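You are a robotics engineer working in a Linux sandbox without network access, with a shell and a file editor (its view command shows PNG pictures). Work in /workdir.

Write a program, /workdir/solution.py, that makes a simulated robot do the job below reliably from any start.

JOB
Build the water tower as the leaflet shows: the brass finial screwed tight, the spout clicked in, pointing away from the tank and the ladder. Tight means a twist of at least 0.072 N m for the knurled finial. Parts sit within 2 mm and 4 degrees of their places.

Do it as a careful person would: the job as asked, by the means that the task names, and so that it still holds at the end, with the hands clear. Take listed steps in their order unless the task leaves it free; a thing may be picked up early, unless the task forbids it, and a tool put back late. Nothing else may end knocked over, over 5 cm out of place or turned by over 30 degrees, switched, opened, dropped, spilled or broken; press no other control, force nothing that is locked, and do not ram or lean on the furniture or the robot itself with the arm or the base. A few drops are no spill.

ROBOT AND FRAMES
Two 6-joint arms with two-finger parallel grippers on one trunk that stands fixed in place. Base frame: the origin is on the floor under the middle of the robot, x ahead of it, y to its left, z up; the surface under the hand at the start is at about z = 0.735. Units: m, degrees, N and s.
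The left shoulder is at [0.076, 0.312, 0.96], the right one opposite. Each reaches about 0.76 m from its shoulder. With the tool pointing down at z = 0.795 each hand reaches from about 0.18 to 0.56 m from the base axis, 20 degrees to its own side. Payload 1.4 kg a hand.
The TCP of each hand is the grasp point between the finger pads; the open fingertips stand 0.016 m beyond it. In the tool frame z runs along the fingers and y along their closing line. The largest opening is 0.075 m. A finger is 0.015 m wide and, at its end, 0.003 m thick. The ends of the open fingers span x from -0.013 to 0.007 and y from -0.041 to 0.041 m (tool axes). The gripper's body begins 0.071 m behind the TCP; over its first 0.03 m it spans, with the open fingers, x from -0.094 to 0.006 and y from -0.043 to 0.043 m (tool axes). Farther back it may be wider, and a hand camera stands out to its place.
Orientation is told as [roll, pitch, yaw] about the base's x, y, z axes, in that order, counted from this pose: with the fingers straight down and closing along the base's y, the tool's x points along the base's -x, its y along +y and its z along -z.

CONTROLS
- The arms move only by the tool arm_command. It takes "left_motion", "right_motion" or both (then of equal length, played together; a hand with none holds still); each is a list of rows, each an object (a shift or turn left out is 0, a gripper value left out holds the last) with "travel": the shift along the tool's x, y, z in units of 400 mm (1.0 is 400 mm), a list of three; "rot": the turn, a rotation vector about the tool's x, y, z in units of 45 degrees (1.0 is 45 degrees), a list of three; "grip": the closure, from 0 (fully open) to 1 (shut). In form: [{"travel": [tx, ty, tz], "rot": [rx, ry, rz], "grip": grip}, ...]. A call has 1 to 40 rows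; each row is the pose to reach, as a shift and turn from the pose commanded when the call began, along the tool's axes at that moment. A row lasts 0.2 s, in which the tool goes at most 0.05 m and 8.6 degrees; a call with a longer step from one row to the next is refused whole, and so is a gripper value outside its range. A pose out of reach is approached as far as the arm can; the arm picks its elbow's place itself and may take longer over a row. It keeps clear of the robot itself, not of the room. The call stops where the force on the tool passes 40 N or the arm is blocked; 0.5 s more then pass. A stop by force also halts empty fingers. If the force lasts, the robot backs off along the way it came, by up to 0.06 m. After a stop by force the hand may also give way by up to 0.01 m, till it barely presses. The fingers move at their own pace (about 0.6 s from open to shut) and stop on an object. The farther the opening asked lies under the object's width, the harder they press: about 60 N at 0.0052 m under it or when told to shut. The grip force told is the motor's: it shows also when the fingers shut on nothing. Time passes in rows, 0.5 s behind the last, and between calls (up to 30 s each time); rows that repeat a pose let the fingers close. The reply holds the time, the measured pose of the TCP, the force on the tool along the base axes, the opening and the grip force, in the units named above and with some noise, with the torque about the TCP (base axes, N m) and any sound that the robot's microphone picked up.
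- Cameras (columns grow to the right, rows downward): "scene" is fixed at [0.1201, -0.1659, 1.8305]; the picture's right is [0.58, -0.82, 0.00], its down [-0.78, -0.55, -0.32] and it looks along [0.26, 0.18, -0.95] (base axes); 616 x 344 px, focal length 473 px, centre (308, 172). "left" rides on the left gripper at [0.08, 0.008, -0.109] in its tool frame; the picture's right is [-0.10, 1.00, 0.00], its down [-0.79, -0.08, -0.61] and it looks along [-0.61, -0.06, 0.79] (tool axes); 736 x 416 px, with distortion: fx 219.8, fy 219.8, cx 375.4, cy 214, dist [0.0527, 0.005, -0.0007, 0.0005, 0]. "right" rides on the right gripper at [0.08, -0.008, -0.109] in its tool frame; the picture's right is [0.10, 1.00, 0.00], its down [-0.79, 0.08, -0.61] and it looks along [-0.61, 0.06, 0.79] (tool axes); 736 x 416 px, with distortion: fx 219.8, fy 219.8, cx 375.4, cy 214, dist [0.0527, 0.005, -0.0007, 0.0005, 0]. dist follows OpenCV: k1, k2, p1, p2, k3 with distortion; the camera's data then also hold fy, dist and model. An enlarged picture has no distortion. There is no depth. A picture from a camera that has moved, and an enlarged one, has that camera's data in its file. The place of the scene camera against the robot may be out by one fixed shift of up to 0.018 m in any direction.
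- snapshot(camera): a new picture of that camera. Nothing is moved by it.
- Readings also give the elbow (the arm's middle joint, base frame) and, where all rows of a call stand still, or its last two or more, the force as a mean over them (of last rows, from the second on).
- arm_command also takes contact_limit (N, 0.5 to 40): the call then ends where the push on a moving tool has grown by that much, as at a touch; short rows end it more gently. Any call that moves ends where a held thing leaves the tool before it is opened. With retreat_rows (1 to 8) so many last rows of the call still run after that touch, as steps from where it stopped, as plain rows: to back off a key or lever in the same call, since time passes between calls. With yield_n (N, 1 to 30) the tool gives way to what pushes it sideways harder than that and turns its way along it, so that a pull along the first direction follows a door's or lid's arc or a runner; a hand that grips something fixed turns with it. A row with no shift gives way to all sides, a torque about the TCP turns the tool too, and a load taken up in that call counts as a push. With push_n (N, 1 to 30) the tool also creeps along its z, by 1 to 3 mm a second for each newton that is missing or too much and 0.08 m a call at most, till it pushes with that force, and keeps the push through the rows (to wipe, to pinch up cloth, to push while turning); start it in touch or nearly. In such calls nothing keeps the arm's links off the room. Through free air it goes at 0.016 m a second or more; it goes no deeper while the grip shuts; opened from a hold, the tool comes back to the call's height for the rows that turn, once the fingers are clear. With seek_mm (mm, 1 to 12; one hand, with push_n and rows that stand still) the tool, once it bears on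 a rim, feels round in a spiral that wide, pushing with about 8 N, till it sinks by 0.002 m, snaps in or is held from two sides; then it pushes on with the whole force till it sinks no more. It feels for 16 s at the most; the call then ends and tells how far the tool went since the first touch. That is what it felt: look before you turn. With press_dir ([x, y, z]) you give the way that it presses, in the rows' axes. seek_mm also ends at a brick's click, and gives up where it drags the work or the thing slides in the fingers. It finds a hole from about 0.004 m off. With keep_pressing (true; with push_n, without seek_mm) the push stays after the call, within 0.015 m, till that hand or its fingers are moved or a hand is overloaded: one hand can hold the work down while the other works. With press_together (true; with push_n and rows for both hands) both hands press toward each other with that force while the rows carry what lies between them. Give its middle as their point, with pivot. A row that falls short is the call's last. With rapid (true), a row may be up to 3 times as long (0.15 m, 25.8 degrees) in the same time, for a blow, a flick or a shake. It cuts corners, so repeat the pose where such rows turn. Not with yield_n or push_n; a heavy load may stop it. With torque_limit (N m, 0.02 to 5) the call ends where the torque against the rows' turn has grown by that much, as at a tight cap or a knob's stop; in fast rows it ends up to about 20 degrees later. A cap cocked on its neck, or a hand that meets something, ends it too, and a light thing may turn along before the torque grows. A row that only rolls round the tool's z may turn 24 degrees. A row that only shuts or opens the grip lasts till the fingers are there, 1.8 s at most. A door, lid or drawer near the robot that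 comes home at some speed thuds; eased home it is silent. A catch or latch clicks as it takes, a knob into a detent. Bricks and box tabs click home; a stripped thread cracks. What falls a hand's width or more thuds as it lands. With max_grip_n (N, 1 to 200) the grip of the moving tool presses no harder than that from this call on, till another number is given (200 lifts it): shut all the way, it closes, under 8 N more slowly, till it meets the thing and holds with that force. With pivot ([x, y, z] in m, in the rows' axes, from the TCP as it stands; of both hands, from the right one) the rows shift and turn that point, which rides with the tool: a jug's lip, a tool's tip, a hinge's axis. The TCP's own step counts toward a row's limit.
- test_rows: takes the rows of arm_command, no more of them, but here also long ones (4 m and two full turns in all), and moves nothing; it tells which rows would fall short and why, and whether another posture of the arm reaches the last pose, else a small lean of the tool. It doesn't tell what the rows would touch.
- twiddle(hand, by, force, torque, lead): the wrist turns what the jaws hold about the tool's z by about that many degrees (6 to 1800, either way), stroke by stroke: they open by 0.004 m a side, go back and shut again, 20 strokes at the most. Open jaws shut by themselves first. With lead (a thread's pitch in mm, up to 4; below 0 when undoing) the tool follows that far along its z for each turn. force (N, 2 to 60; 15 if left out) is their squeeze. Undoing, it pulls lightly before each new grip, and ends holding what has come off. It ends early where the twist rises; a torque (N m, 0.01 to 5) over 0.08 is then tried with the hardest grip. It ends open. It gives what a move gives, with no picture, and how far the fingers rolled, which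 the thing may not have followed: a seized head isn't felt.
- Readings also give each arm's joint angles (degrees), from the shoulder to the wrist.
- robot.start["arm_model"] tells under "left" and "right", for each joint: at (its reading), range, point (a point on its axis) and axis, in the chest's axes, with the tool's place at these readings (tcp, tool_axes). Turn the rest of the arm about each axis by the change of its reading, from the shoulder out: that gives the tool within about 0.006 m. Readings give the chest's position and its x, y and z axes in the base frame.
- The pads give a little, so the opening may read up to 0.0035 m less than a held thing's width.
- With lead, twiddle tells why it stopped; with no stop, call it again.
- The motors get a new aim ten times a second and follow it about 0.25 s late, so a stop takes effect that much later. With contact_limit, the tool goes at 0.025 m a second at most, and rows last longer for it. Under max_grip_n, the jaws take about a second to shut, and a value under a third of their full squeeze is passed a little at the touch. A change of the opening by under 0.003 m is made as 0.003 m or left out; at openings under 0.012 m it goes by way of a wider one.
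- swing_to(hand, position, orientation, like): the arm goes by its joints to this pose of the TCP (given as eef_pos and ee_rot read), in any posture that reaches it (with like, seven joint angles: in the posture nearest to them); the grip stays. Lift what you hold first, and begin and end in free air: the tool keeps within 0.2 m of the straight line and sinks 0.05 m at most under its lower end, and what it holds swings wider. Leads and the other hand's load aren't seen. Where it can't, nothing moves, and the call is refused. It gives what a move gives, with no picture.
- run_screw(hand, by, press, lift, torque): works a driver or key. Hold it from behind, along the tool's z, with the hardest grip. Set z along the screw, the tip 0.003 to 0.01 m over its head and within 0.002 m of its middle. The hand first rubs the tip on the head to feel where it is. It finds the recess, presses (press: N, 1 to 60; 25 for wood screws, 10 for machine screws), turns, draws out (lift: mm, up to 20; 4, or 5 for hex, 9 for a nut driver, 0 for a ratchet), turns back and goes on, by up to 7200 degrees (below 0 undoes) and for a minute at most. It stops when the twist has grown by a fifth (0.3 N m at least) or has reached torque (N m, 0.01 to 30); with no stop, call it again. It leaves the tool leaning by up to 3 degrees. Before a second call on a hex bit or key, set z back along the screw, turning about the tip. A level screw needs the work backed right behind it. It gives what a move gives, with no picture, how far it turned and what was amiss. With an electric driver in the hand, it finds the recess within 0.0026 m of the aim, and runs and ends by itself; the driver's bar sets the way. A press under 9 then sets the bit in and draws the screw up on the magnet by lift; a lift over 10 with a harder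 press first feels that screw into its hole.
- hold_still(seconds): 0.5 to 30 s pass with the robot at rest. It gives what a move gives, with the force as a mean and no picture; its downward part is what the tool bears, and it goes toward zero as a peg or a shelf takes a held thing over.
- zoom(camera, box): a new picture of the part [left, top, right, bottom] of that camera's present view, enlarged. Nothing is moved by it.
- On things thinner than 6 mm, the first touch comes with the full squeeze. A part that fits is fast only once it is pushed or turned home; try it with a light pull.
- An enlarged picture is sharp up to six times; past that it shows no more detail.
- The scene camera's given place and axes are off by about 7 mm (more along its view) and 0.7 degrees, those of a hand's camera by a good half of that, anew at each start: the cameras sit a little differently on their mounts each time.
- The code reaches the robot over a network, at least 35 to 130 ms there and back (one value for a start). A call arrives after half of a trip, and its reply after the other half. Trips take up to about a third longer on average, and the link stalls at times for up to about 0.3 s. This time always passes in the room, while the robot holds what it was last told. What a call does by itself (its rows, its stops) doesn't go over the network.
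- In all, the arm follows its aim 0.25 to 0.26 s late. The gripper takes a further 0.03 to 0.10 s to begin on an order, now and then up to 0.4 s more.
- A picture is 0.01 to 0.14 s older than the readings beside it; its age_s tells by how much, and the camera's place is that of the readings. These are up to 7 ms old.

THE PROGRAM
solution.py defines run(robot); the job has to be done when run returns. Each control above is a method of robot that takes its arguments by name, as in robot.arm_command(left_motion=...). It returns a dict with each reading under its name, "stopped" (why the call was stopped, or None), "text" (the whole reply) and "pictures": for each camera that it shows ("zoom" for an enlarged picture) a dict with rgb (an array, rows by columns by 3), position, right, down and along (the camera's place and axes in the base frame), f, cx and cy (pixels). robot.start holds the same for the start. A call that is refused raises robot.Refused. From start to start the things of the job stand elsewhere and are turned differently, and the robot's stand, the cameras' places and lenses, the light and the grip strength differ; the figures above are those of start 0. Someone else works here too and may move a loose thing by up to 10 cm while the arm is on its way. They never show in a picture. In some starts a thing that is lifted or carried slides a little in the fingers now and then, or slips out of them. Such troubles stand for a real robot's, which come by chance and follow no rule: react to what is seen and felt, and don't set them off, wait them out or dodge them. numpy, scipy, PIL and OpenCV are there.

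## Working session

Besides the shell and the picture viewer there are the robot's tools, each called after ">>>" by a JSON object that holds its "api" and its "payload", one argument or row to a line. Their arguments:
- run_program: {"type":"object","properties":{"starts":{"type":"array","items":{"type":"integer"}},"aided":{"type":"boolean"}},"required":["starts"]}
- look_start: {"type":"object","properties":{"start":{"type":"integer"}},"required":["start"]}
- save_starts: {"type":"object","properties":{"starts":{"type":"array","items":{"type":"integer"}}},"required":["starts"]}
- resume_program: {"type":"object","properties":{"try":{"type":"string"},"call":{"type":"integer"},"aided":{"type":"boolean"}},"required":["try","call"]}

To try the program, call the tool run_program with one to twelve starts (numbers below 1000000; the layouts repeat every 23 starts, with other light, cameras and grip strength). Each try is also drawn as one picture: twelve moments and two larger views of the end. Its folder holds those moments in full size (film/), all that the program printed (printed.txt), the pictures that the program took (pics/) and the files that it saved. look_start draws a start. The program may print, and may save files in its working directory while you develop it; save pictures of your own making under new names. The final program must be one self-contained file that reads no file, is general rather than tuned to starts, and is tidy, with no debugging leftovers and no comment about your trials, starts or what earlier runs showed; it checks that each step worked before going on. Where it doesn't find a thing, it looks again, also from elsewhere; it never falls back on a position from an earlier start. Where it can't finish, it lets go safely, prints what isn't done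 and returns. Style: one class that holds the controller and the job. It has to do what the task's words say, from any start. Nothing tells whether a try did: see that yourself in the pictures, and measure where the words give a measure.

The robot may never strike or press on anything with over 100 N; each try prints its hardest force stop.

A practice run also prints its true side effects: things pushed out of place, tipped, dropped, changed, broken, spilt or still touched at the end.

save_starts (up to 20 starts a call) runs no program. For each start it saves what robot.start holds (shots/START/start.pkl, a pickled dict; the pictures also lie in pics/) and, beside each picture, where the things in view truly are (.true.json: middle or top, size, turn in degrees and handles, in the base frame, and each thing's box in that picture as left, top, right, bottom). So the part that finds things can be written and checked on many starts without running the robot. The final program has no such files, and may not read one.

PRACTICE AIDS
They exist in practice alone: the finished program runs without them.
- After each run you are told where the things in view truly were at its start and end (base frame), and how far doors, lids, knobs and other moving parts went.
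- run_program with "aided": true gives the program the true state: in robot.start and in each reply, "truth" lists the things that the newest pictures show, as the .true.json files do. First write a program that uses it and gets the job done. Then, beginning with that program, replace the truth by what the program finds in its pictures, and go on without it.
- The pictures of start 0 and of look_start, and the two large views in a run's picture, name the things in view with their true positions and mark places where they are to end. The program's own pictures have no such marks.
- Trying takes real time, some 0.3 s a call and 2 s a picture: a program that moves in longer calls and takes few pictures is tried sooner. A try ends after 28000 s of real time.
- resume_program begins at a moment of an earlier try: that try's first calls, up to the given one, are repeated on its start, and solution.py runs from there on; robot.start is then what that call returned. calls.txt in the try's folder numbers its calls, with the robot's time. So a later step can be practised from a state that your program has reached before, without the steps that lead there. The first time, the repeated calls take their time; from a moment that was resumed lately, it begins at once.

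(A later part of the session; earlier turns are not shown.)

```bash
cd /workdir; for s in 11; do grep "PLAN\|SETBACK" runs/024_start$s/log.txt | cut -c1-170; done; awk -F'[][]' '$2>=170 && $2<=310' runs/024_start11/log.txt | cut -c1-160 | grep -v "trim" | head -150
```

```text
[58] PLAN shaft right take az-24/t55 (-125.2,80.3,0.6;t0.3,y66.2) w18 2.3s
[71] PLAN shaft right put az-0/t55 (0.0,0.0,8.0;t0.0,y0.0) w18 0.0s
[125] PLAN leg left take az0/t50 (25.0,155.0,0.0;t0.0,y0.0) w8 1.9s
[140] PLAN leg left put az-90/t50 (21.0,23.0,8.0;t0.0,y0.0) w8 0.0s
[170] PLAN leg right take az0/t45 (25.0,200.0,0.0;t0.0,y0.0) w8 1.1s
[184] PLAN leg right put az90/t45 (21.0,-23.0,8.0;t0.0,y0.0) w8 0.1s
[301] SETBACK leg the right hand was stopped: out of reach ['advance', 'put', 'set_down', 'enter', 'plug_in', 'slide_in', 'slide_in', 'bear', 'glide', 'play', 'play']
[302] PLAN leg right put az-60/t47 (-66.0,-204.0,0.0;t0.0,y30.0) w8 10.2s
[315] PLAN leg right take az-60/t45 (-65.4,-202.6,1.6;t0.0,y-59.8) w8 2.4s
[328] PLAN leg right put az90/t45 (21.0,-23.0,8.0;t0.0,y0.0) w8 0.0s
[470] SETBACK leg the leg does not go into its socket ['advance', 'put', 'set_down', 'enter', 'plug_in']
[471] PLAN leg right put az90/t46 (21.0,-23.0,8.0;t0.0,y0.0) w8 0.0s
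[576] SETBACK leg the leg does not go into its socket ['advance', 'put', 'set_down', 'enter', 'plug_in']
[577] PLAN leg right put az90/t46 (21.0,-23.0,8.0;t0.0,y0.0) w8 0.0s
[695] SETBACK leg the leg does not go into its socket ['advance', 'put', 'set_down', 'enter', 'plug_in']
[696] PLAN leg right put az90/t47 (21.0,-23.0,8.0;t0.0,y0.0) w8 0.0s
[809] SETBACK leg the leg does not go into its socket ['advance', 'put', 'set_down', 'enter', 'plug_in']
[810] PLAN leg right put az-60/t47 (-66.0,-204.0,0.0;t0.0,y30.0) w8 8.4s
[825] PLAN leg right take az-60/t45 (-65.7,-202.0,1.0;t0.2,y-59.9) w8 2.6s
[839] PLAN leg right put az90/t45 (21.0,-23.0,8.0;t0.0,y0.0) w8 0.1s
[940] SETBACK leg the leg does not go into its socket ['advance', 'put', 'set_down', 'enter', 'plug_in']
[170]   fit register 0.90/440 [ 1.7  2.8  0.9 -0.1 -0.1  0.4] sd [0.1 0.2 0.1 0.1 0.1 0.1]
[170]   fit refit 0.90/382 [-0.2 -0.3  0.   0.   0.   0.2] sd [0.  0.1 0.1 0.1 0.1 0.6]
[170] PLAN leg right take az0/t45 (25.0,200.0,0.0;t0.0,y0.0) w8 1.1s
[171] travel l n30 lag [ 2.2  1.4 -2.  -0.1 -0.2 -0.6] F [3.3 2.  0.9] w15.6 tcp [-256.4  587.9  257.2]
[172] set_jaws r n1 lag [ 0.9  0.9  0.5  0.1 -0.2  0. ] F [ 0.5 -0.5  0.1] w28.9 tcp [-111.    31.5  127. ]
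[173] travel r n12 lag [ 0.7  0.2  2.5  0.1 -0.   0.3] F [0.6 0.5 1.6] w28.9 tcp [ -1.7 200.3  92.3]
[175]   fit look 0.82/864 [ 0.1  0.2  0.2  0.1  0.2 -0. ] sd [0.1 0.2 0.2 0.  0.1 0.1]
[175]   fit refit 0.96/202 [-0.1 -0.1  0.1  0.  -0.1 -0. ] sd [0.4 0.  0.2 0.1 0.4 0.6]
[177] pick r n6 lag [-0.1 -0.5  2.  -0.1 -0.  -0.5] F [-4.9 -4.7  1.9] w28.9 tcp [ 12.6 199.5  55.2]
[178] pick r n4 lag [ 1.  -0.   2.  -0.  -0.1 -0.4] F [-3.4 -2.7  2.3] w28.9 tcp [ 19.5 200.   42.3]
[179]   fit look 0.90/430 [ 1.5 -1.2 -0.3 -0.1 -0.1 -0.3] sd [0.2 0.3 0.2 0.  0.1 0.1]
[179]   fit refit 0.91/179 [ 0.2 -0.  -0.2  0.1  0.   0.1] sd [0.3 0.  0.1 0.1 0.3 0.5]
[181] set_jaws r n4 lag [ 1.   0.5  0.2  0.2 -0.3 -0.2] F [ 2.   3.5 -0.6] w7.6 tcp [ 18.6 200.6  37.5]
[182] pick r n4 lag [ 1.2  0.2 -2.6  0.1 -0.3 -0.3] F [ 2.8  3.  -3.2] w7.6 part (25.0,200.6,11.3;t0.3,y0.2)
[183]   fit look 0.92/424 [-0.3  0.8  1.1 -0.  -0.1 -0.1] sd [0.2 0.3 0.2 0.  0.1 0.1]
[183]   fit check_hold 0.85/128 [ 0.3  0.   2.7  0.   0.3 -0. ] sd [0.3 0.1 0.1 0.1 0.7 0.3]
[184] pick r n5 lag [ 0.8  1.4 -1.3  0.2 -0.2  0.2] F [ 4.3  5.1 -0.3] w7.6 part (11.3,201.7,47.6;t0.3,y0.7)
[184] PLAN leg right put az90/t45 (21.0,-23.0,8.0;t0.0,y0.0) w8 0.1s
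[185] travel r n22 lag [-0.7 -0.7 -0.8 -0.1  0.2 -0.3] F [-3.9  0.7 -1.6] w7.6 part (20.3,-37.2,54.5;t0.2,y89.7)
[187]   fit look 0.84/849 [ 0.4 -3.   2.4 -0.4 -0.  -0.2] sd [0.2 0.2 0.2 0.  0.1 0.1]
[187]   fit check_hold 0.80/126 [-0.   0.   0.  -0.3  0.1 -0.1] sd [0.  0.3 0.1 0.6 0.1 0.3]
[188] set_jaws l n1 lag [ 0.7  0.2 -1.7 -0.2 -0.3 -0.1] F [ 0.1  0.1 -0.3] w74.9 tcp [-257.1  587.1  256.9]
[189] travel l n28 lag [-0.2  1.2  1.9 -0.1  0.5 -0.2] F [-2.3  4.4  0.2] w74.9 tcp [-105.6   -5.3  123.7]
[190]   fit look 0.87/442 [-0.5  0.1 -0.4  0.1  0.  -0. ] sd [0.3 0.4 0.5 0.1 0.1 0.1]
[191]   fit register 0.84/450 [-1.  -0.6  0.5  0.1 -0.1  0.3] sd [0.4 0.4 0.4 0.1 0.1 0.2]
[192] set_down r n5 lag [ 1.1  0.5  2.7  0.4 -0.3  0.3] F [ 1.6 -0.2  1. ] w7.6 part (22.3,-22.0,25.7;t0.5,y90.2)
[193] lower r n2 lag [ 0.8  1.2  2.7  0.4 -0.3  0.3] F [ 0.6 -0.8  0.3] w7.6 part (22.0,-21.3,21.6;t0.6,y90.3)
[194]   fit register 0.96/423 [-0.7  3.2 -0.9  0.   0.2  0.5] sd [0.1 0.2 0.1 0.1 0.1 0.1]
[194]   fit check_hold 0.82/123 [-0.   0.   0.  -0.2  0.1  0.1] sd [0.1 0.4 0.1 0.7 0.1 0.3]
[195]   fit register 0.92/450 [ 0.2  0.2  0.1 -0.  -0.   0. ] sd [0.3 0.2 0.2 0.  0.1 0.1]
[195]   fit measure 0.78/139 [-0.1 -0.3  0.   0.3  0.   0. ] sd [0.2 0.1 0.1 0.3 0.  0. ]
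[199]   fit register 0.97/398 [ 0.3  0.3  0.7 -0.  -0.1  0. ] sd [0.1 0.2 0.1 0.1 0.1 0.1]
[199]   fit check_hold 0.79/125 [ 0.1 -0.1 -0.1  1.1  0.1  0.1] sd [0.1 0.4 0.1 0.7 0.1 0.3]
[200]   fit register 0.90/450 [ 0.1  0.2  0.1 -0.1  0.  -0.1] sd [0.3 0.2 0.2 0.  0.1 0.1]
[200]   fit measure 0.74/139 [-0.   0.1  0.2 -1.1  0.   0. ] sd [0.2 0.1 0.1 0.3 0.  0. ]
[205] bear r n28 lag [ 0.8  2.8  6.2  1.8 -0.5  0.5] F [-6.4 -4.2  4.6] w7.6 part (20.1,-20.8,12.7;t1.2,y90.2)
[206] lower r n4 lag [ 0.6 -0.2 -1.8  0.3 -0.2  0.2] F [ 0.  -1.1 -2.3] w7.6 part (19.5,-24.9,17.2;t0.4,y90.1)
[207]   fit register 0.96/400 [-0.1  0.1  0.6  0.1  0.  -0.1] sd [0.1 0.2 0.1 0.1 0.1 0.1]
[207]   fit check_hold 0.79/125 [ 0.   0.3 -0.2  0.6  0.1 -0. ] sd [0.1 0.4 0.1 0.7 0.1 0.3]
[208]   fit register 0.90/450 [-0.   0.5  0.1  0.   0.  -0.1] sd [0.3 0.2 0.2 0.  0.1 0.1]
[208]   fit measure 0.79/140 [-0.  -0.3  0.2 -0.6 -0.   0. ] sd [0.2 0.1 0.1 0.3 0.  0. ]
[213]   fit register 0.95/421 [-0.4 -0.3 -1.1 -0.   0.1 -0.1] sd [0.1 0.2 0.1 0.1 0.1 0.1]
[213]   fit check_hold 0.78/122 [ 0.   0.5 -0.  -0.9 -0.  -0.1] sd [0.1 0.4 0.1 0.8 0.1 0.3]
[214]   fit register 0.90/450 [ 0.2 -0.2  0.  -0.  -0.   0. ] sd [0.3 0.2 0.2 0.  0.1 0.1]
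[214]   fit measure 0.81/139 [-0.1 -0.5  0.   0.6  0.   0. ] sd [0.2 0.1 0.1 0.3 0.  0. ]
[216] bear r n27 lag [ 2.2  2.8  6.8  1.8 -0.6  0.1] F [ 4.3 -2.4  4.6] w7.6 part (21.5,-21.0,13.2;t1.1,y89.9)
[217] lower r n4 lag [-0.2  0.6 -1.3  0.4 -0.2 -0.2] F [ 2.9  0.2 -2.3] w7.6 part (18.8,-24.1,17.7;t0.4,y89.6)
[218]   fit register 0.95/394 [ 0.3 -0.1  1.   0.1 -0.1 -0. ] sd [0.1 0.2 0.1 0.1 0.1 0.1]
[218]   fit check_hold 0.85/123 [ 0.   0.1 -0.1  0.6  0.1 -0.1] sd [0.1 0.4 0.1 0.6 0.1 0.3]
[219]   fit register 0.91/450 [ 0.1  0.2 -0.  -0.  -0.  -0. ] sd [0.3 0.2 0.2 0.  0.1 0.1]
[219]   fit measure 0.72/140 [ 0.  -0.2  0.2 -0.5  0.   0. ] sd [0.2 0.1 0.1 0.3 0.  0. ]
[222]   fit register 0.96/399 [ 0.1 -0.3 -0.6  0.   0.1  0.1] sd [0.1 0.2 0.1 0.1 0.1 0.1]
[222]   fit check_hold 0.79/121 [-0.   0.3  0.1 -1.1  0.   0.1] sd [0.1 0.3 0.1 0.7 0.1 0.3]
[223]   fit register 0.90/450 [-0.  -0.1 -0.1  0.   0.  -0. ] sd [0.3 0.2 0.2 0.  0.1 0.1]
[223]   fit measure 0.74/141 [-0.1 -0.4 -0.2  1.   0.   0. ] sd [0.2 0.1 0.1 0.3 0.  0. ]
[227] bear r n28 lag [ 2.8  3.2  5.2  1.  -1.1  0.2] F [-4.6  0.1  3.9] w7.6 part (22.4,-21.2,11.4;t0.7,y90.1)
[228] lower r n4 lag [-0.3  1.9 -0.5  0.6 -0.2  0.3] F [ 2.1 -1.8 -1.6] w7.6 part (18.6,-22.7,18.5;t0.4,y90.2)
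[229]   fit register 0.11/404 [-2.2 -0.6  1.4 -0.1 -0.2  0.1] sd [0.1 0.2 0.1 0.1 0.1 0.1]
[229]   fit check_hold 0.75/119 [ 0.2  0.6  1.8 -1.3  0.1 -0. ] sd [0.1 0.3 0.1 0.7 0.1 0.3]
[230]   fit register 0.24/450 [-0.7  0.8  2.7 -0.3 -0.  -0.4] sd [0.3 0.2 0.2 0.  0.1 0.1]
[230]   fit measure 0.74/137 [-0.2 -0.1 -0.4 -0.2 -0.   0. ] sd [0.8 0.2 0.4 0.3 0.  0. ]
[233]   fit register 0.38/387 [-1.1  0.1  2.5  0.5  1.8 -0.2] sd [0.1 0.2 0.1 0.1 0.1 0.1]
[233]   fit check_hold 0.77/118 [-0.   0.2 -0.1  1.   0.1  0. ] sd [0.1 0.3 0.1 0.7 0.1 0.3]
[234]   fit register 0.31/450 [-3.3 -3.8 -0.3 -1.   0.2  1.8] sd [0.4 0.2 0.2 0.  0.1 0.1]
[234]   fit measure 0.52/130 [ 0.2  2.   0.5 -1.9  0.  -0. ] sd [0.7 0.1 0.4 0.2 0.  0. ]
[238] bear r n29 lag [ 1.9  3.5  7.7  1.9 -0.2 -0.3] F [ 3.9 -2.5  7.9] w7.6 part (21.2,-20.2,14.0;t1.3,y89.4)
[239] lower r n4 lag [ 0.4  1.1 -0.4  0.7  0.  -0.2] F [ 2.5 -0.4 -1.9] w7.6 part (19.3,-23.4,18.6;t0.5,y89.7)
[240]   fit register 0.33/373 [-2.4  2.7  1.9 -0.6  2.6 -1.5] sd [0.1 0.2 0.1 0.1 0.1 0.1]
[240]   fit check_hold 0.71/121 [ 0.  -0.4 -0.   0.7  0.  -0. ] sd [0.1 0.3 0.1 0.7 0.1 0.3]
[241]   fit register 0.27/450 [ 0.5 -2.6  0.  -0.3 -0.   0.7] sd [0.3 0.2 0.2 0.  0.1 0.1]
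[241]   fit measure 0.81/136 [-0.4 -0.8 -0.2 -0.3  0.   0. ] sd [0.8 0.2 0.4 0.3 0.  0. ]
[246]   fit register 0.22/420 [-1.4 -1.6 -0.5  1.   0.5  0.2] sd [0.1 0.2 0.1 0.  0.1 0.1]
[246]   fit check_hold 0.79/118 [ 0.  -0.2  0.3 -1.7 -0.   0.1] sd [0.1 0.3 0.1 0.7 0.1 0.3]
[247]   fit register 0.49/450 [-3.1 -4.3  0.5 -0.4  2.7  2. ] sd [0.4 0.2 0.2 0.  0.1 0.1]
[247]   fit measure 0.61/132 [0.2 0.1 0.6 1.9 0.  0. ] sd [0.8 0.2 0.4 0.3 0.  0. ]
[252] bear r n28 lag [ 1.9  4.2  7.7  2.  -0.8  0.2] F [-5.  -0.2  5.2] w7.6 part (21.4,-19.4,14.0;t1.4,y90.0)
[253] lower r n4 lag [-0.3  1.4 -0.6  0.7 -0.2 -0.1] F [ 1.1 -0.6 -1.3] w7.6 part (18.8,-23.1,18.3;t0.3,y89.8)
[254]   fit register 0.30/380 [-3.   0.6  2.3 -0.2  2.2 -1.4] sd [0.1 0.2 0.1 0.1 0.1 0.1]
[254]   fit check_hold 0.76/120 [-0.   0.4 -0.2  0.4  0.   0.1] sd [0.1 0.3 0.1 0.7 0.1 0.3]
[255]   fit register 0.32/450 [-2.4 -3.4 -1.3  0.1 -0.7  0.6] sd [0.3 0.2 0.2 0.  0.1 0.1]
[255]   fit measure 0.67/135 [-0.2 -0.7 -0.3 -0.6  0.   0. ] sd [0.7 0.2 0.4 0.3 0.  0. ]
[259]   fit register 0.21/384 [-1.6 -1.2  0.1  0.   0.5  0.3] sd [0.1 0.2 0.1 0.  0.1 0.1]
[259]   fit check_hold 0.68/120 [ 0.   0.1 -0.1  0.8  0.1  0. ] sd [0.1 0.3 0.1 0.7 0.1 0.3]
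[260]   fit register 0.32/450 [-2.6 -3.5 -1.3  0.  -0.8  0.7] sd [0.3 0.2 0.3 0.  0.1 0.1]
[260]   fit measure 0.63/134 [ 0.  -0.3  0.3 -0.5 -0.   0. ] sd [0.8 0.2 0.4 0.3 0.  0. ]
[261] bear r n28 lag [ 2.4  2.3  7.3  2.1 -0.5  0.2] F [ 5.5 -3.3  5.5] w7.6 part (21.7,-21.2,13.7;t1.5,y89.9)
[262] lower r n4 lag [ 0.2  1.9 -1.5  0.9 -0.2  0.2] F [ 1.7  0.1 -1.6] w7.6 part (19.2,-22.5,17.5;t0.4,y90.1)
[263]   fit register 0.28/371 [-2.2 -2.1  2.8 -0.7  1.8 -1.5] sd [0.1 0.2 0.1 0.1 0.1 0.1]
[263]   fit check_hold 0.77/120 [-0.  -0.2 -0.1  0.6  0.1  0. ] sd [0.1 0.3 0.1 0.7 0.1 0.3]
[264]   fit register 0.31/450 [-2.4 -3.3 -1.6 -0.  -0.9  0.8] sd [0.3 0.2 0.2 0.  0.1 0.1]
[264]   fit measure 0.52/137 [ 0.4  0.6 -0.  -1.  -0.   0. ] sd [0.7 0.2 0.4 0.3 0.  0. ]
[269] bear r n27 lag [ 2.2  4.2  7.4  2.1 -1.1  0.1] F [-4.6  0.2  4.1] w7.6 part (21.9,-19.5,13.6;t1.5,y89.9)
[270] lower r n4 lag [-0.3  1.4 -1.1  0.7  0.  -0.1] F [ 0.  -0.3 -2.7] w7.6 part (18.6,-23.2,17.9;t0.5,y89.8)
[271]   fit register 0.31/369 [-2.  -1.8  2.7 -0.5  1.8 -1.5] sd [0.1 0.2 0.1 0.1 0.1 0.1]
[271]   fit check_hold 0.71/119 [-0.  -0.3 -0.1  1.   0.  -0.2] sd [0.1 0.3 0.1 0.7 0.1 0.3]
[272]   fit register 0.32/450 [-2.4 -3.6 -1.3  0.  -0.8  0.8] sd [0.3 0.2 0.2 0.  0.1 0.1]
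[272]   fit measure 0.62/137 [ 0.2  0.5 -0.2 -0.9  0.   0. ] sd [0.7 0.2 0.4 0.3 0.  0. ]
[276]   fit register 0.29/391 [-1.8 -1.1  1.8 -0.   1.8 -1.7] sd [0.1 0.2 0.1 0.1 0.1 0.1]
[276]   fit check_hold 0.75/118 [-0.  -0.2  0.4 -2.  -0.1  0.1] sd [0.1 0.3 0.1 0.7 0.1 0.3]
[277]   fit register 0.34/450 [-2.8 -4.  -1.7 -0.  -1.   1.2] sd [0.3 0.2 0.3 0.  0.1 0.1]
[277]   fit measure 0.63/134 [-0.4 -0.2  0.1  2.8  0.   0. ] sd [0.8 0.2 0.4 0.3 0.  0. ]
[282] bear r n28 lag [ 2.1  2.6  7.2  2.1 -0.2 -0.2] F [ 4.2 -3.2  6.9] w7.6 part (21.3,-21.0,13.7;t1.4,y89.5)
[283] lower r n4 lag [ 0.1  1.4 -0.8  0.7  0.  -0.3] F [ 3.8 -0.6 -2.4] w7.6 part (19.0,-23.1,18.2;t0.5,y89.6)
[284]   fit register 0.31/382 [-2.5 -0.2  2.2  0.2  2.2 -1.3] sd [0.1 0.2 0.1 0.1 0.1 0.1]
[284]   fit check_hold 0.68/118 [ 0.   0.7 -0.  -0.9  0.   0. ] sd [0.1 0.3 0.1 0.7 0.1 0.3]
[285]   fit register 0.30/450 [-2.3 -3.7 -1.4 -0.1 -0.8  1.1] sd [0.3 0.2 0.2 0.  0.1 0.1]
[285]   fit measure 0.65/136 [-0.1 -0.2 -0.2 -0.  -0.   0. ] sd [0.7 0.2 0.4 0.3 0.  0. ]
[289] bear r n29 lag [ 1.4  2.3  7.   0.8 -0.6 -0.3] F [-5.  -0.9  6.2] w7.6 part (20.8,-22.3,13.1;t0.1,y89.5)
[290] lower r n4 lag [-0.2  0.6 -0.9  0.5 -0.1 -0.3] F [ 0.5  0.4 -1.9] w7.6 part (18.8,-24.1,18.0;t0.5,y89.5)
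[291]   fit register 0.31/381 [-4.   0.4  1.3  0.2  2.5 -1.8] sd [0.1 0.2 0.1 0.1 0.1 0.1]
[291]   fit check_hold 0.73/119 [ 0.  -0.5 -0.1  0.7  0.1  0. ] sd [0.1 0.3 0.1 0.7 0.1 0.3]
[292]   fit register 0.29/450 [-1.2 -1.8 -2.4  0.2 -0.7  0.1] sd [0.3 0.2 0.2 0.  0.1 0.1]
[292]   fit measure 0.76/139 [ 0.1  0.9 -0.1 -0.7  0.   0. ] sd [0.7 0.2 0.4 0.3 0.  0. ]
[296]   fit register 0.23/395 [-1.7 -1.6 -0.8  0.9  0.2  0.3] sd [0.1 0.2 0.1 0.1 0.1 0.1]
[296]   fit check_hold 0.77/119 [-0.  -0.2  0.4 -1.9 -0.   0.1] sd [0.1 0.3 0.1 0.7 0.1 0.3]
[297]   fit register 0.31/450 [-1.4 -1.9 -2.3  0.2 -0.7  0.1] sd [0.3 0.2 0.2 0.  0.1 0.1]
[297]   fit measure 0.68/134 [0.2 0.2 0.6 2.  0.  0. ] sd [0.8 0.2 0.4 0.3 0.  0. ]
[301] bear r n29 lag [0. 0. 0. 0. 0. 0.] F [-5.8  0.1  3. ] w7.6 part (17.9,-24.6,14.4;t5.3,y90.2)
[301] SETBACK leg the right hand was stopped: out of reach ['advance', 'put', 'set_down', 'enter', 'plug_in', 'slide_in', 'slide_in', 'bear', 'glide', 'play', '
[302] recover r n3 lag [-0.1 -0.1 -4.2 -0.1  0.1 -0.1] F [-0.1  0.1 -2.6] w7.6 part (17.8,-24.7,22.2;t5.5,y90.1)
[302] PLAN leg right put az-60/t47 (-66.0,-204.0,0.0;t0.0,y30.0) w8 10.2s
[303] travel l n29 lag [-0.1  0.5 -2.   0.2 -0.1  0. ] F [2.4 0.3 1.9] w74.9 tcp [-258.9  586.7  256.8]
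[304] travel r n38 lag [-0.7 -0.1 -2.1 -0.4  0.5  0.1] F [-2.1 -0.8 -0.9] w7.6 part (-74.0,-192.0,46.0;t0.6,y-59.9)
[306]   fit look 0.99/137 [-1.1 -1.4  0.1 -0.3 -0.2  0.1] sd [0.3 0.3 0.3 0.1 0.1 0.1]
[306]   fit check_hold 0.84/121 [-0.1  0.2 -0.   0.7  0.4  0. ] sd [0.2 0.2 0.1 0.5 0.3 0.3]
[307] set_down r n5 lag [ 0.  -0.8  1.2 -0.6  0.2 -0.5] F [-0.9 -0.3  1.9] w7.6 part (-66.1,-205.1,17.5;t0.7,y-60.4)
[308] lower r n3 lag [-0.1 -0.9  0.9 -0.6  0.2 -0.4] F [0.  1.2 2.2] w7.6 part (-66.4,-205.1,5.2;t0.7,y-60.4)
[309]   fit register 0.00/0 [0. 0. 0. 0. 0. 0.] sd [0.9 0.9 0.9 0.2 0.2 0.4]
[309]   fit check_hold 0.82/118 [-0.1  0.2  0.   0.9  0.5  0. ] sd [0.2 0.3 0.1 0.6 0.4 0.3]
```

```bash
cd /workdir && ls && wc -l src/* && ls runs/ && ls runs/024* 
```

```text
__pycache__
am.json
build.py
cal0.pkl
cal1.pkl
debug.py
dev.py
drv.py
exp1.py
exp2.py
exp3.py
eyes0.pkl
lib0.py
mont.py
o1.txt
o2.txt
offline.py
pics
resume.pkl
runs
shots
solution.py
src
src_bak2
src_bak3
src_bak4
src_bak5
start0
t1.py
t10.py
t11.py
t12.py
t13.py
t14.py
t15.py
t16.py
t17.py
t2.py
t20.py
t21.py
t22.py
t23.py
t24.py
t25.py
t26.py
t3.py
t30.py
t31.py
t32.py
t33.py
t34.py
t35.py
t4.py
t5.py
t6.py
t7.py
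t8.py
t9.py
view
    12 src/00_head.py
    93 src/a_geom.py
   150 src/b_shape.py
   195 src/c_vision.py
   128 src/d_arm.py
    65 src/e_models.py
   237 src/f_plan.py
   157 src/g_find.py
   265 src/h1_motion.py
   134 src/h2_look.py
    91 src/h3_plan.py
   288 src/h4_handle.py
    94 src/h5_fasten.py
    88 src/h6_job.py
  1997 total
003_start2
004_start2
005_start0
006_start0
007_start0
008_start0
008_start3
009_start0
009_start3
009_start5
010_start0
010_start3
011_start3
012_start3
013_start0
013_start3
013_start5
013_start8
014_start0
014_start3
014_start5
014_start8
015_start8
016_start8
017_start8
018_start8
019_start8
020_start12
020_start2
020_start3
020_start5
021_start5
022_start5
023_start12
024_start0
024_start11
024_start16
024_start22
024_start3
024_start9
runs/024_start0:
calls.txt
film
film.png
fits
log.txt
pics
printed.txt
solution.py
states

runs/024_start11:
calls.txt
film
film.png
fits
log.txt
pics
printed.txt
solution.py
states

runs/024_start16:
calls.txt
film
film.png
fits
log.txt
pics
printed.txt
solution.py
states

runs/024_start22:
calls.txt
film
film.png
fits
log.txt
pics
printed.txt
solution.py
states

runs/024_start3:
calls.txt
film
film.png
fits
log.txt
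pics
printed.txt
solution.py
states

runs/024_start9:
calls.txt
film
film.png
fits
log.txt
pics
printed.txt
solution.py
states
```

```bash
cd /workdir && cat src/00_head.py src/a_geom.py src/b_shape.py src/c_vision.py
```

```text
"""Builds the water tower kit with two arms, steering every step by fitting part models to camera pictures."""

import itertools
import re
from types import SimpleNamespace

import cv2
import numpy as np
from scipy.linalg import block_diag
from scipy.ndimage import minimum_filter1d
from scipy.spatial import ConvexHull
from scipy.spatial.transform import Rotation
# ---------------------------------------------------------------- rigid motions

MM = 0.001
DEG = np.pi / 180
EX, EY, EZ = np.eye(3)
DOWN = np.diag([-1.0, 1.0, -1.0])


def rot(vector):
    """Rotation matrix of a rotation vector."""
    return cv2.Rodrigues(np.asarray(vector, float).reshape(3))[0]


def rotvec(matrix):
    """Rotation vector of a rotation matrix."""
    return Rotation.from_matrix(matrix).as_rotvec()


def pose(rotation=None, position=(0, 0, 0)):
    out = np.eye(4)
    if rotation is not None:
        out[:3, :3] = rotation
    out[:3, 3] = position
    return out


def shift(x=0.0, y=0.0, z=0.0):
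    return pose(None, (x, y, z))


def spin(axis, degrees):
    return pose(rot(np.asarray(axis) * degrees * DEG))


def inv(frame):
    return pose(frame[:3, :3].T, -frame[:3, :3].T @ frame[:3, 3])


def carry(frame, points):
    return np.asarray(points) @ frame[:3, :3].T + frame[:3, 3]


def unit(vector):
    return vector / np.maximum(np.linalg.norm(vector, axis=-1, keepdims=True), 1e-12)


def square_up(matrix):
    u, _, v = np.linalg.svd(matrix)
    return u @ v


def nudge(frame, step):
    """The frame shifted by step[:3] and turned about its origin by step[3:], along its parent's axes."""
    return pose(rot(step[3:]) @ frame[:3, :3], frame[:3, 3] + step[:3])


def gap(frame, target):
    """The step that nudges the frame onto the target."""
    return np.r_[target[:3, 3] - frame[:3, 3], rotvec(target[:3, :3] @ frame[:3, :3].T)]


def skew(v):
    return np.array([[0, -v[2], v[1]], [v[2], 0, -v[0]], [-v[1], v[0], 0]])


def spread(mm, degrees, axes=None):
    """Covariance of a step with these standard deviations, along the given axes."""
    cov = np.diag(np.r_[np.ones(3) * mm * MM, np.ones(3) * degrees * DEG] ** 2)
    return cov if axes is None else turn_cov(cov, axes)


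def turn_cov(cov, rotation):
    both = np.kron(np.eye(2), rotation)
    return both @ cov @ both.T


def lever(arm):
    """Maps a step of a frame to the step of a point fixed to it at this distance."""
    out = np.eye(6)
    out[:3, 3:] = -skew(arm)
    return out


def wrap(degrees, period=360.0):
    return (degrees + period / 2) % period - period / 2


def heading(vector):
    return np.arctan2(vector[1], vector[0]) / DEG


def angle(a, b):
    return np.arccos(np.clip(unit(a) @ unit(b), -1, 1)) / DEG
# ---------------------------------------------------------------- shapes
# A piece is a convex solid (with optional convex pockets) and its edges. Sizes are given in millimetres.

def piece(planes, corners, edges, paint, pockets=()):
    corners = np.asarray(corners, float)
    middle = (corners.min(0) + corners.max(0)) / 2
    return SimpleNamespace(planes=np.asarray(planes, float), corners=corners, edges=edges, paint=paint,
                           pockets=list(pockets), middle=middle,
                           radius=np.linalg.norm(corners - middle, axis=1).max())


def hull(points, paint, drawn=True):
    """Convex hull of the points. An edge is (start, end, one face's normal, the other's, is a crease)."""
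    points = np.asarray(points, float) * MM
    solid = ConvexHull(points)
    edges = []
    for i, others in enumerate(solid.neighbors if drawn else []):
        for j in others[others > i]:
            one, other = solid.equations[i, :3], solid.equations[j, :3]
            if one @ other < 0.99999:
                a, b = np.intersect1d(solid.simplices[i], solid.simplices[j])
                edges.append((points[a], points[b], one, other, one @ other < 0.8))
    return piece(np.unique(solid.equations.round(8), axis=0), points[solid.vertices], edges, paint)


def block(x, y, z, paint, pockets=(), drawn=True):
    """A box over these ranges (a single number is a width about zero), with pockets sunk into its top."""
    spans = [(-s / 2, s / 2) if np.isscalar(s) else s for s in (x, y, z)]
    out = hull(list(itertools.product(*spans)), paint, drawn)
    top = spans[2][1]
    for px, py, wx, wy, floor in pockets:
        ranges = (px - wx / 2, px + wx / 2), (py - wy / 2, py + wy / 2)
        out.pockets.append(block(*ranges, (floor - 0.3, top + 1), paint, drawn=False).planes)
        for a, b, one, other, _ in block(*ranges, (floor, top), paint).edges:
            if max(one[2], other[2]) > 0.5:
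                out.edges.append((a, b, EZ, EZ, True))
            elif min(one[2], other[2]) < -0.5 and floor > spans[2][0] - 0.01:
                wall = -(one if abs(one[2]) < 0.5 else other)
                out.edges.append((a, b, wall, wall, True))
    return out


def turned(profile, paint, sides=32, frame=None):
    """Pieces of a body of revolution about z; the profile lists (radius, height) from the foot up."""
    profile = np.array([(0, profile[0][1]), *profile, (0, profile[-1][1])], float)
    turns = np.arange(sides + 1) * 2 * np.pi / sides
    rays = np.c_[np.cos(turns), np.sin(turns), 0 * turns] * 2 / (1 + np.cos(np.pi / sides))
    slopes = unit(np.diff(profile, axis=0)[:, ::-1] * (1, -1))
    faces = [unit(rays[:-1] + rays[1:]) * s[0] + EZ * s[1] for s in slopes]
    rings = [rays * r + EZ * z for r, z in profile]
    pieces, edges = [], []
    for k in range(1, len(profile) - 1):
        crease = slopes[k - 1] @ slopes[k] < 0.8
        edges += [(rings[k][i] * MM, rings[k][i + 1] * MM, faces[k - 1][i], faces[k][i], crease) for i in range(sides)]
        if profile[k + 1, 1] != profile[k, 1]:
            edges += [(rings[k][i] * MM, rings[k + 1][i] * MM, faces[k][i - 1], faces[k][i], False) for i in range(sides)]
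            pieces.append(hull(np.vstack([rings[k], rings[k + 1]]), paint, drawn=False))
    pieces[0].edges = edges
    return pieces if frame is None else [moved(p, frame) for p in pieces]


def tube(start, end, radii, paint):
    axis = np.subtract(end, start).astype(float)
    across = unit(np.cross(axis, EY if abs(unit(axis)[1]) < 0.9 else EX))
    frame = pose(np.c_[across, np.cross(unit(axis), across), unit(axis)], np.multiply(start, MM))
    return turned([(radii[0], 0), (radii[-1], np.linalg.norm(axis))], paint, 16, frame)


def moved(part, frame):
    def planes(p):
        normals = p[:, :3] @ frame[:3, :3].T
        return np.c_[normals, p[:, 3] - normals @ frame[:3, 3]]
    edges = [(carry(frame, a), carry(frame, b), frame[:3, :3] @ m, frame[:3, :3] @ n, crease)
             for a, b, m, n, crease in part.edges]
    return piece(planes(part.planes), carry(frame, part.corners), edges, part.paint, map(planes, part.pockets))


def ring(radius, height, sides=16):
    """Edges of a circle drawn on an upward face."""
    turns = np.arange(sides + 1) * 2 * np.pi / sides
    points = np.c_[radius * np.cos(turns), radius * np.sin(turns), height + 0 * turns] * MM
    return [(a, b, EZ, EZ, True) for a, b in zip(points, points[1:])]


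def shape(pieces, marks=(), spacing=1.0):
    """A thing's pieces together with points spaced along all its edges."""
    rows, paints = [], []
    for edges, paint in [(p.edges, p.paint) for p in pieces] + [(marks, "any")]:
        for a, b, one, other, crease in edges:
            length = np.linalg.norm(b - a)
            count = max(1, min(int(length / (spacing * MM)), 90))
            along = (np.arange(count)[:, None] + 0.5) / count
            rest = np.r_[unit(b - a), one, other, crease, length / count]
            rows.append(np.c_[a + along * (b - a), np.tile(rest, (count, 1))])
            paints += [paint] * count
    rows = np.vstack(rows)
    corners = np.vstack([p.corners for p in pieces])
    return SimpleNamespace(pieces=pieces, points=rows[:, :3], tangents=rows[:, 3:6], one=rows[:, 6:9],
                           other=rows[:, 9:12], crease=rows[:, 12] > 0, lengths=rows[:, 13],
                           paints=np.array(paints), corners=corners, middle=(corners.min(0) + corners.max(0)) / 2)


def skin(body):
    """Points spread over a shape's edges and flat tops, for clearance checks."""
    points = [body.corners, body.points]
    for part in body.pieces:
        low, high = part.corners.min(0), part.corners.max(0)
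        grid = np.mgrid[low[0]:high[0]:5 * MM, low[1]:high[1]:5 * MM].reshape(2, -1).T
        for height in (low[2], high[2]):
            layer = np.c_[grid, np.full(len(grid), height)]
            points.append(layer[depth_outside(part.planes, layer) < 1e-6])
    points = np.vstack(points)
    return points[np.unique(np.floor(points / (3 * MM)), axis=0, return_index=True)[1]]


def depth_outside(planes, points):
    """A lower bound on the distance of points from a convex solid; negative inside."""
    return (points @ planes[:, :3].T + planes[:, 3]).max(-1)


def span_inside(planes, eye, rays, shrink=0.0):
    """The stretch of each ray (0 at the eye, 1 at its end) that lies inside a convex solid."""
    start = planes[:, :3] @ eye + planes[:, 3] + shrink
    rate = rays @ planes[:, :3].T
    rate[np.abs(rate) < 1e-12] = 1e-12
    hits = -start / rate
    return np.where(rate < 0, hits, 0).max(1), np.minimum(np.where(rate > 0, hits, 1).min(1), 1)


def hidden(points, eye, things):
    """Which points are hidden from the eye by the things, each a (shape, pose, margin)."""
    out = np.zeros(len(points), bool)
    for body, frame, margin in things:
        back = inv(frame)
        origin = carry(back, eye)
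        rays = carry(back, points) - origin
        squares = (rays ** 2).sum(1)
        for part in body.pieces:
            toward = part.middle - origin
            reach = np.clip(rays @ toward / squares, 0, 1)
            near = toward @ toward - 2 * reach * (rays @ toward) + reach ** 2 * squares
            near = np.flatnonzero(~out & (near < (part.radius + margin) ** 2))
            if len(near):
                enter, leave = span_inside(part.planes, origin, rays[near], 0.06 * MM - margin)
                blocked = enter < leave
                for pocket in part.pockets:
                    first, last = span_inside(pocket, origin, rays[near], -0.1 * MM - margin)
                    blocked &= ~((first <= enter) & (last >= leave))
                out[near[blocked]] = True
    return out
# ---------------------------------------------------------------- pictures

SWELLING = 0.5
FARTHEST = 60


def lens(picture):
    """A picture with its optics; 'eye' is the camera's pose as the robot reads it."""
    dist = picture.get("dist")
    axes = square_up(np.c_[picture["right"], picture["down"], picture["along"]])
    return SimpleNamespace(image=cv2.GaussianBlur(picture["rgb"].astype(np.float32), (0, 0), 0.6),
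                           size=np.array(picture["rgb"].shape[1::-1]), eye=pose(axes, picture["position"]),
                           f=np.array([picture["f"], picture.get("fy", picture["f"])]),
                           centre=np.array([picture["cx"], picture["cy"]]) - 0.5,
                           dist=np.zeros(5) if dist is None else np.array(dist, float))


def project(view, points):
    """Pixels of points given in the camera's frame."""
    flat = points[..., :2] / np.maximum(points[..., 2:], 1e-4)
    if view.dist.any():
        k1, k2, p1, p2, k3 = view.dist
        x, y = flat[..., 0], flat[..., 1]
        r2 = x * x + y * y
        gain = 1 + r2 * (k1 + r2 * (k2 + r2 * k3))
        flat = np.stack([x * gain + 2 * p1 * x * y + p2 * (r2 + 2 * x * x),
                         y * gain + p1 * (r2 + 2 * y * y) + 2 * p2 * x * y], -1)
    return flat * view.f + view.centre


def sight(view, pixels):
    """Directions of pixels in the camera's frame."""
    pixels = np.atleast_2d(pixels).astype(float)
    rays = np.c_[(pixels - view.centre) / view.f, np.ones(len(pixels))]
    for _ in range(25 if view.dist.any() else 0):
        rays[:, :2] += 0.6 * (pixels - project(view, rays)) / view.f
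    return rays


def in_picture(view, pixels, border=0):
    return ((pixels >= border) & (pixels <= view.size - 1 - border)).all(-1)


def sample(image, pixels):
    grid = pixels.astype(np.float32)
    return cv2.remap(image, grid[..., 0], grid[..., 1], cv2.INTER_LINEAR, borderMode=cv2.BORDER_REPLICATE)


def outline(view, eye, things, blockers, limit=500, spacing=3.0):
    """Visible edge points of the things, each a (shape, pose), seen by a camera at 'eye'."""
    back = inv(eye)
    found = []
    for body, frame in things:
        toward = carry(inv(frame), eye[:3, 3]) - body.points
        toward = unit(toward)
        one, other = (toward * body.one).sum(1), (toward * body.other).sum(1)
        rim = (one > 0) != (other > 0)
        keep = np.flatnonzero(rim | (body.crease & (np.minimum(one, other) > 0.05)))
        points = carry(frame, body.points[keep])
        local = carry(back, points)
        pixels = project(view, local)
        ahead = project(view, local + 1e-5 * body.tangents[keep] @ (back @ frame)[:3, :3].T) - pixels
        behind = np.where((one > other)[keep, None], body.other[keep], body.one[keep]) @ (back @ frame)[:3, :3].T
        normals = unit(ahead[:, ::-1] * (1, -1))
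        normals *= np.where(((project(view, local + 1e-5 * behind) - pixels) * normals).sum(1) < 0, -1, 1)[:, None]
        length = np.linalg.norm(ahead, axis=1) * body.lengths[keep] / 1e-5
        seen = (local[:, 2] > 0.02) & in_picture(view, pixels, 3)
        found.append([a[seen] for a in (points, pixels, normals, length, rim[keep], body.paints[keep])])
    columns = [np.concatenate(c) for c in zip(*found)]
    for step, hide in ((max(spacing, columns[3].sum() / limit / 2.5), True), (None, False)):
        step = step or max(spacing, columns[3].sum() / limit)
        count = np.floor(np.cumsum(np.minimum(columns[3], step)) / step + 1e-6)
        columns[3] = np.maximum(columns[3], step)
        columns = [c[np.diff(count, prepend=0) > 0] for c in columns]
        if hide:
            seen = ~hidden(columns[0], eye[:3, 3], [(b, f, 0.0) for b, f in things] + list(blockers))
            columns = [c[seen] for c in columns]
    return SimpleNamespace(points=columns[0], pixels=columns[1], normals=columns[2], rim=columns[4], paints=columns[5])


def edge_rates(view, eye, edges, centre):
    """How far each edge point moves along its normal, in pixels, per step about 'centre' and per pixel of swelling."""
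    local = carry(inv(eye), edges.points)
    grad = np.stack([((project(view, local + 1e-6 * axis) - edges.pixels) * edges.normals).sum(1) / 1e-6
                     for axis in eye[:3, :3]], 1)
    return np.c_[grad, np.cross(edges.points - centre, grad), edges.rim]


def edge_candidates(view, edges, reach):
    """Offsets and strengths of the picture's edges along each point's normal."""
    offsets = np.arange(-reach - 4, reach + 5, dtype=float)
    line = edges.pixels[:, None] + offsets[None, :, None] * edges.normals[:, None]
    side = 1.5 * (edges.normals[:, ::-1] * (1, -1))[:, None]
    left, middle, right = (sample(view.image, line + k * side) for k in (-1, 0, 1))
    colours = (left + middle + right) / 3
    across = np.linalg.norm(colours[:, 2:] - colours[:, :-2], axis=2) / 2
    along = np.linalg.norm(left - right, axis=2)[:, 1:-1] / 3
    level = 0.012 * colours[:, 1:-1].sum(2) + 2.0
    before, here, after = across[:, 2:-4], across[:, 3:-3], across[:, 4:-2]
    strength = here ** 2 / (here ** 2 + level[:, 3:-3] ** 2 + 9 * along[:, 3:-3] ** 2)
    strength *= (here > before) & (here >= after) & in_picture(view, line[:, 4:-4], 1)
    where = offsets[4:-4] + np.clip((after - before) / np.maximum(2 * (2 * here - before - after), 1e-6), -0.5, 0.5)
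    best = np.argsort(-strength, axis=1)[:, :min(12, strength.shape[1])]
    return np.take_along_axis(where, best, 1), np.take_along_axis(strength, best, 1)


def settle(rates, where, strength, prior, start, widths):
    """Refines a step so that the points fall on picture edges; prior is (information, mean)."""
    step = start
    for width in widths:
        miss = where - (rates @ step)[:, None]
        likely = strength * np.exp(-0.5 * (miss / width) ** 2)
        share = likely / (likely.sum(1, keepdims=True) + 0.15)
        weight = share.sum(1) / max(width, 0.7) ** 2
        aim = (share * where).sum(1) / np.maximum(share.sum(1), 1e-9)
        info = rates.T @ (rates * weight[:, None])
        step = np.linalg.solve(info + prior[0], rates.T @ (weight * aim) + prior[0] @ prior[1])
    hit = (strength * np.exp(-0.5 * ((where - (rates @ step)[:, None]) / widths[-1]) ** 2)).max(1)
    off = step - prior[1]
    return step, info, hit, np.log(hit + 0.15).sum() - 0.5 * off @ prior[0] @ off


def search(rates, where, strength, prior, reach, rng):
    """The best step found from many random starts under the prior."""
    grid = np.arange(-reach, reach + 1)
    width = max(1.5, reach / 12)
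    table = np.log(0.15 + (strength[..., None] * np.exp(-0.5 * ((where[..., None] - grid) / width) ** 2)).max(1))
    rows = np.arange(len(rates))
    root = np.linalg.cholesky(np.linalg.inv(prior[0]))

    def scores(steps):
        index = np.clip(np.rint(steps @ rates.T).astype(int) + reach, 0, 2 * reach)
        off = steps - prior[1]
        return table[rows, index].sum(1) - 0.5 * ((off @ prior[0]) * off).sum(1)

    steps = prior[1] + rng.standard_normal((1500, 7)) * rng.uniform(0.2, 1.3, (1500, 1)) @ root.T
    for scale in (0.3, 0.12):
        steps = steps[np.argsort(-scores(steps))[:24]]
        steps = np.vstack([steps, np.repeat(steps, 40, 0) + scale * rng.standard_normal((960, 7)) @ root.T])
    steps = np.vstack([steps[np.argsort(-scores(steps))[:48:4]], prior[1]])
    widths = np.geomspace(1.5 * width, 1.0, 7)
    return max((settle(rates, where, strength, prior, s, widths) for s in steps), key=lambda r: r[3])[0]


def fit_from(start, doubt, views, things, centre, cov, blockers, limit, rng):
    """One fit, searching first within 'doubt' of the step 'start'."""
    home = pose(None, centre)
    frame = nudge(home, start)
    known = block_diag(np.linalg.inv(cov), SWELLING ** -2)
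    for stage in range(4):
        placed = [(body, frame @ inv(home) @ at) for body, at in things]
        seen = [(view, eye, outline(view, eye, placed, blockers, limit)) for view, eye in views]
        seen = [(view, edges, edge_rates(view, eye, edges, frame[:3, 3])) for view, eye, edges in seen if len(edges.points) > 3]
        if not seen:
            return SimpleNamespace(motion=np.eye(4), info=np.zeros((6, 6)), share=0.0, count=0, cov=cov,
                                   step=np.zeros(6), score=0.0)
        scatters = [2.5 * np.sqrt(((rates[:, :6] @ doubt) * rates[:, :6]).sum(1).max()) for _, _, rates in seen]
        if stage == 0:
            seen = [s for s, scatter in zip(seen, scatters) if scatter <= max(2 * FARTHEST, min(scatters))]
        reach = max(6, int(min(max(scatters), FARTHEST)) // 3 ** stage)
        rates = np.vstack([rates for _, _, rates in seen])
        where, strength = map(np.vstack, zip(*(edge_candidates(view, edges, reach) for view, edges, _ in seen)))
        if stage == 0:
            step = search(rates, where, strength, (block_diag(np.linalg.inv(doubt), SWELLING ** -2), np.zeros(7)), reach, rng)
        else:
            step, info, hit, _ = settle(rates, where, strength, (known, np.r_[gap(frame, home), 0]), np.zeros(7),
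                                        (3, 2.2, 1.6, 1.2, 1, 1) if stage == 1 else (1.3, 1, 0.8, 0.8, 0.8))
        frame = nudge(frame, step[:6])
    info *= min(1.0, 60 / max(hit.sum(), 1))
    info = info[:6, :6] - np.outer(info[6, :6], info[6, :6]) / (info[6, 6] + known[6, 6])
    step = gap(home, frame)
    return SimpleNamespace(motion=frame @ inv(home), info=info, share=float((hit > 0.25).mean()), count=len(hit),
                           cov=np.linalg.inv(info + known[:6, :6]), step=step,
                           score=hit.mean() - 0.05 * np.log1p(step @ known[:6, :6] @ step / 6))


def fit(views, things, centre, cov, blockers=(), limit=450, tries=10):
    """Finds the common step of the things about 'centre' that lays their edges on those in the pictures.

    views: (picture, camera pose) pairs; cov: covariance of the step beforehand. While the match is poor, the search
    begins anew, farther and farther out. Outlines may look a little swollen or shrunk, which is fitted too. Gives the
    motion (a pose), the information that the pictures add, the share of edge points matched and their number.
    """
    rng = np.random.default_rng(0)
    best = fit_from(np.zeros(6), cov, views, things, centre, cov, blockers, limit, rng)
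    for attempt in range(1, tries):
        if best.count < 25 or best.share > 0.88 - 0.02 * attempt and best.share > 0.7:
            break
        # Poor matches are searched for farther out; the others, also round the best one so far.
        wider = cov * (1 + attempt ** 2 / 6 * (best.share < 0.62))
        middle, doubt = (np.zeros(6), wider) if attempt % 2 else (best.step, wider / 3)
        start = middle + 0.6 * np.linalg.cholesky(doubt) @ rng.standard_normal(6)
        found = fit_from(start, doubt, views, things, centre, cov, blockers, limit, rng)
        best = found if found.score > best.score and found.count > 0.6 * best.count else best
    return best
```

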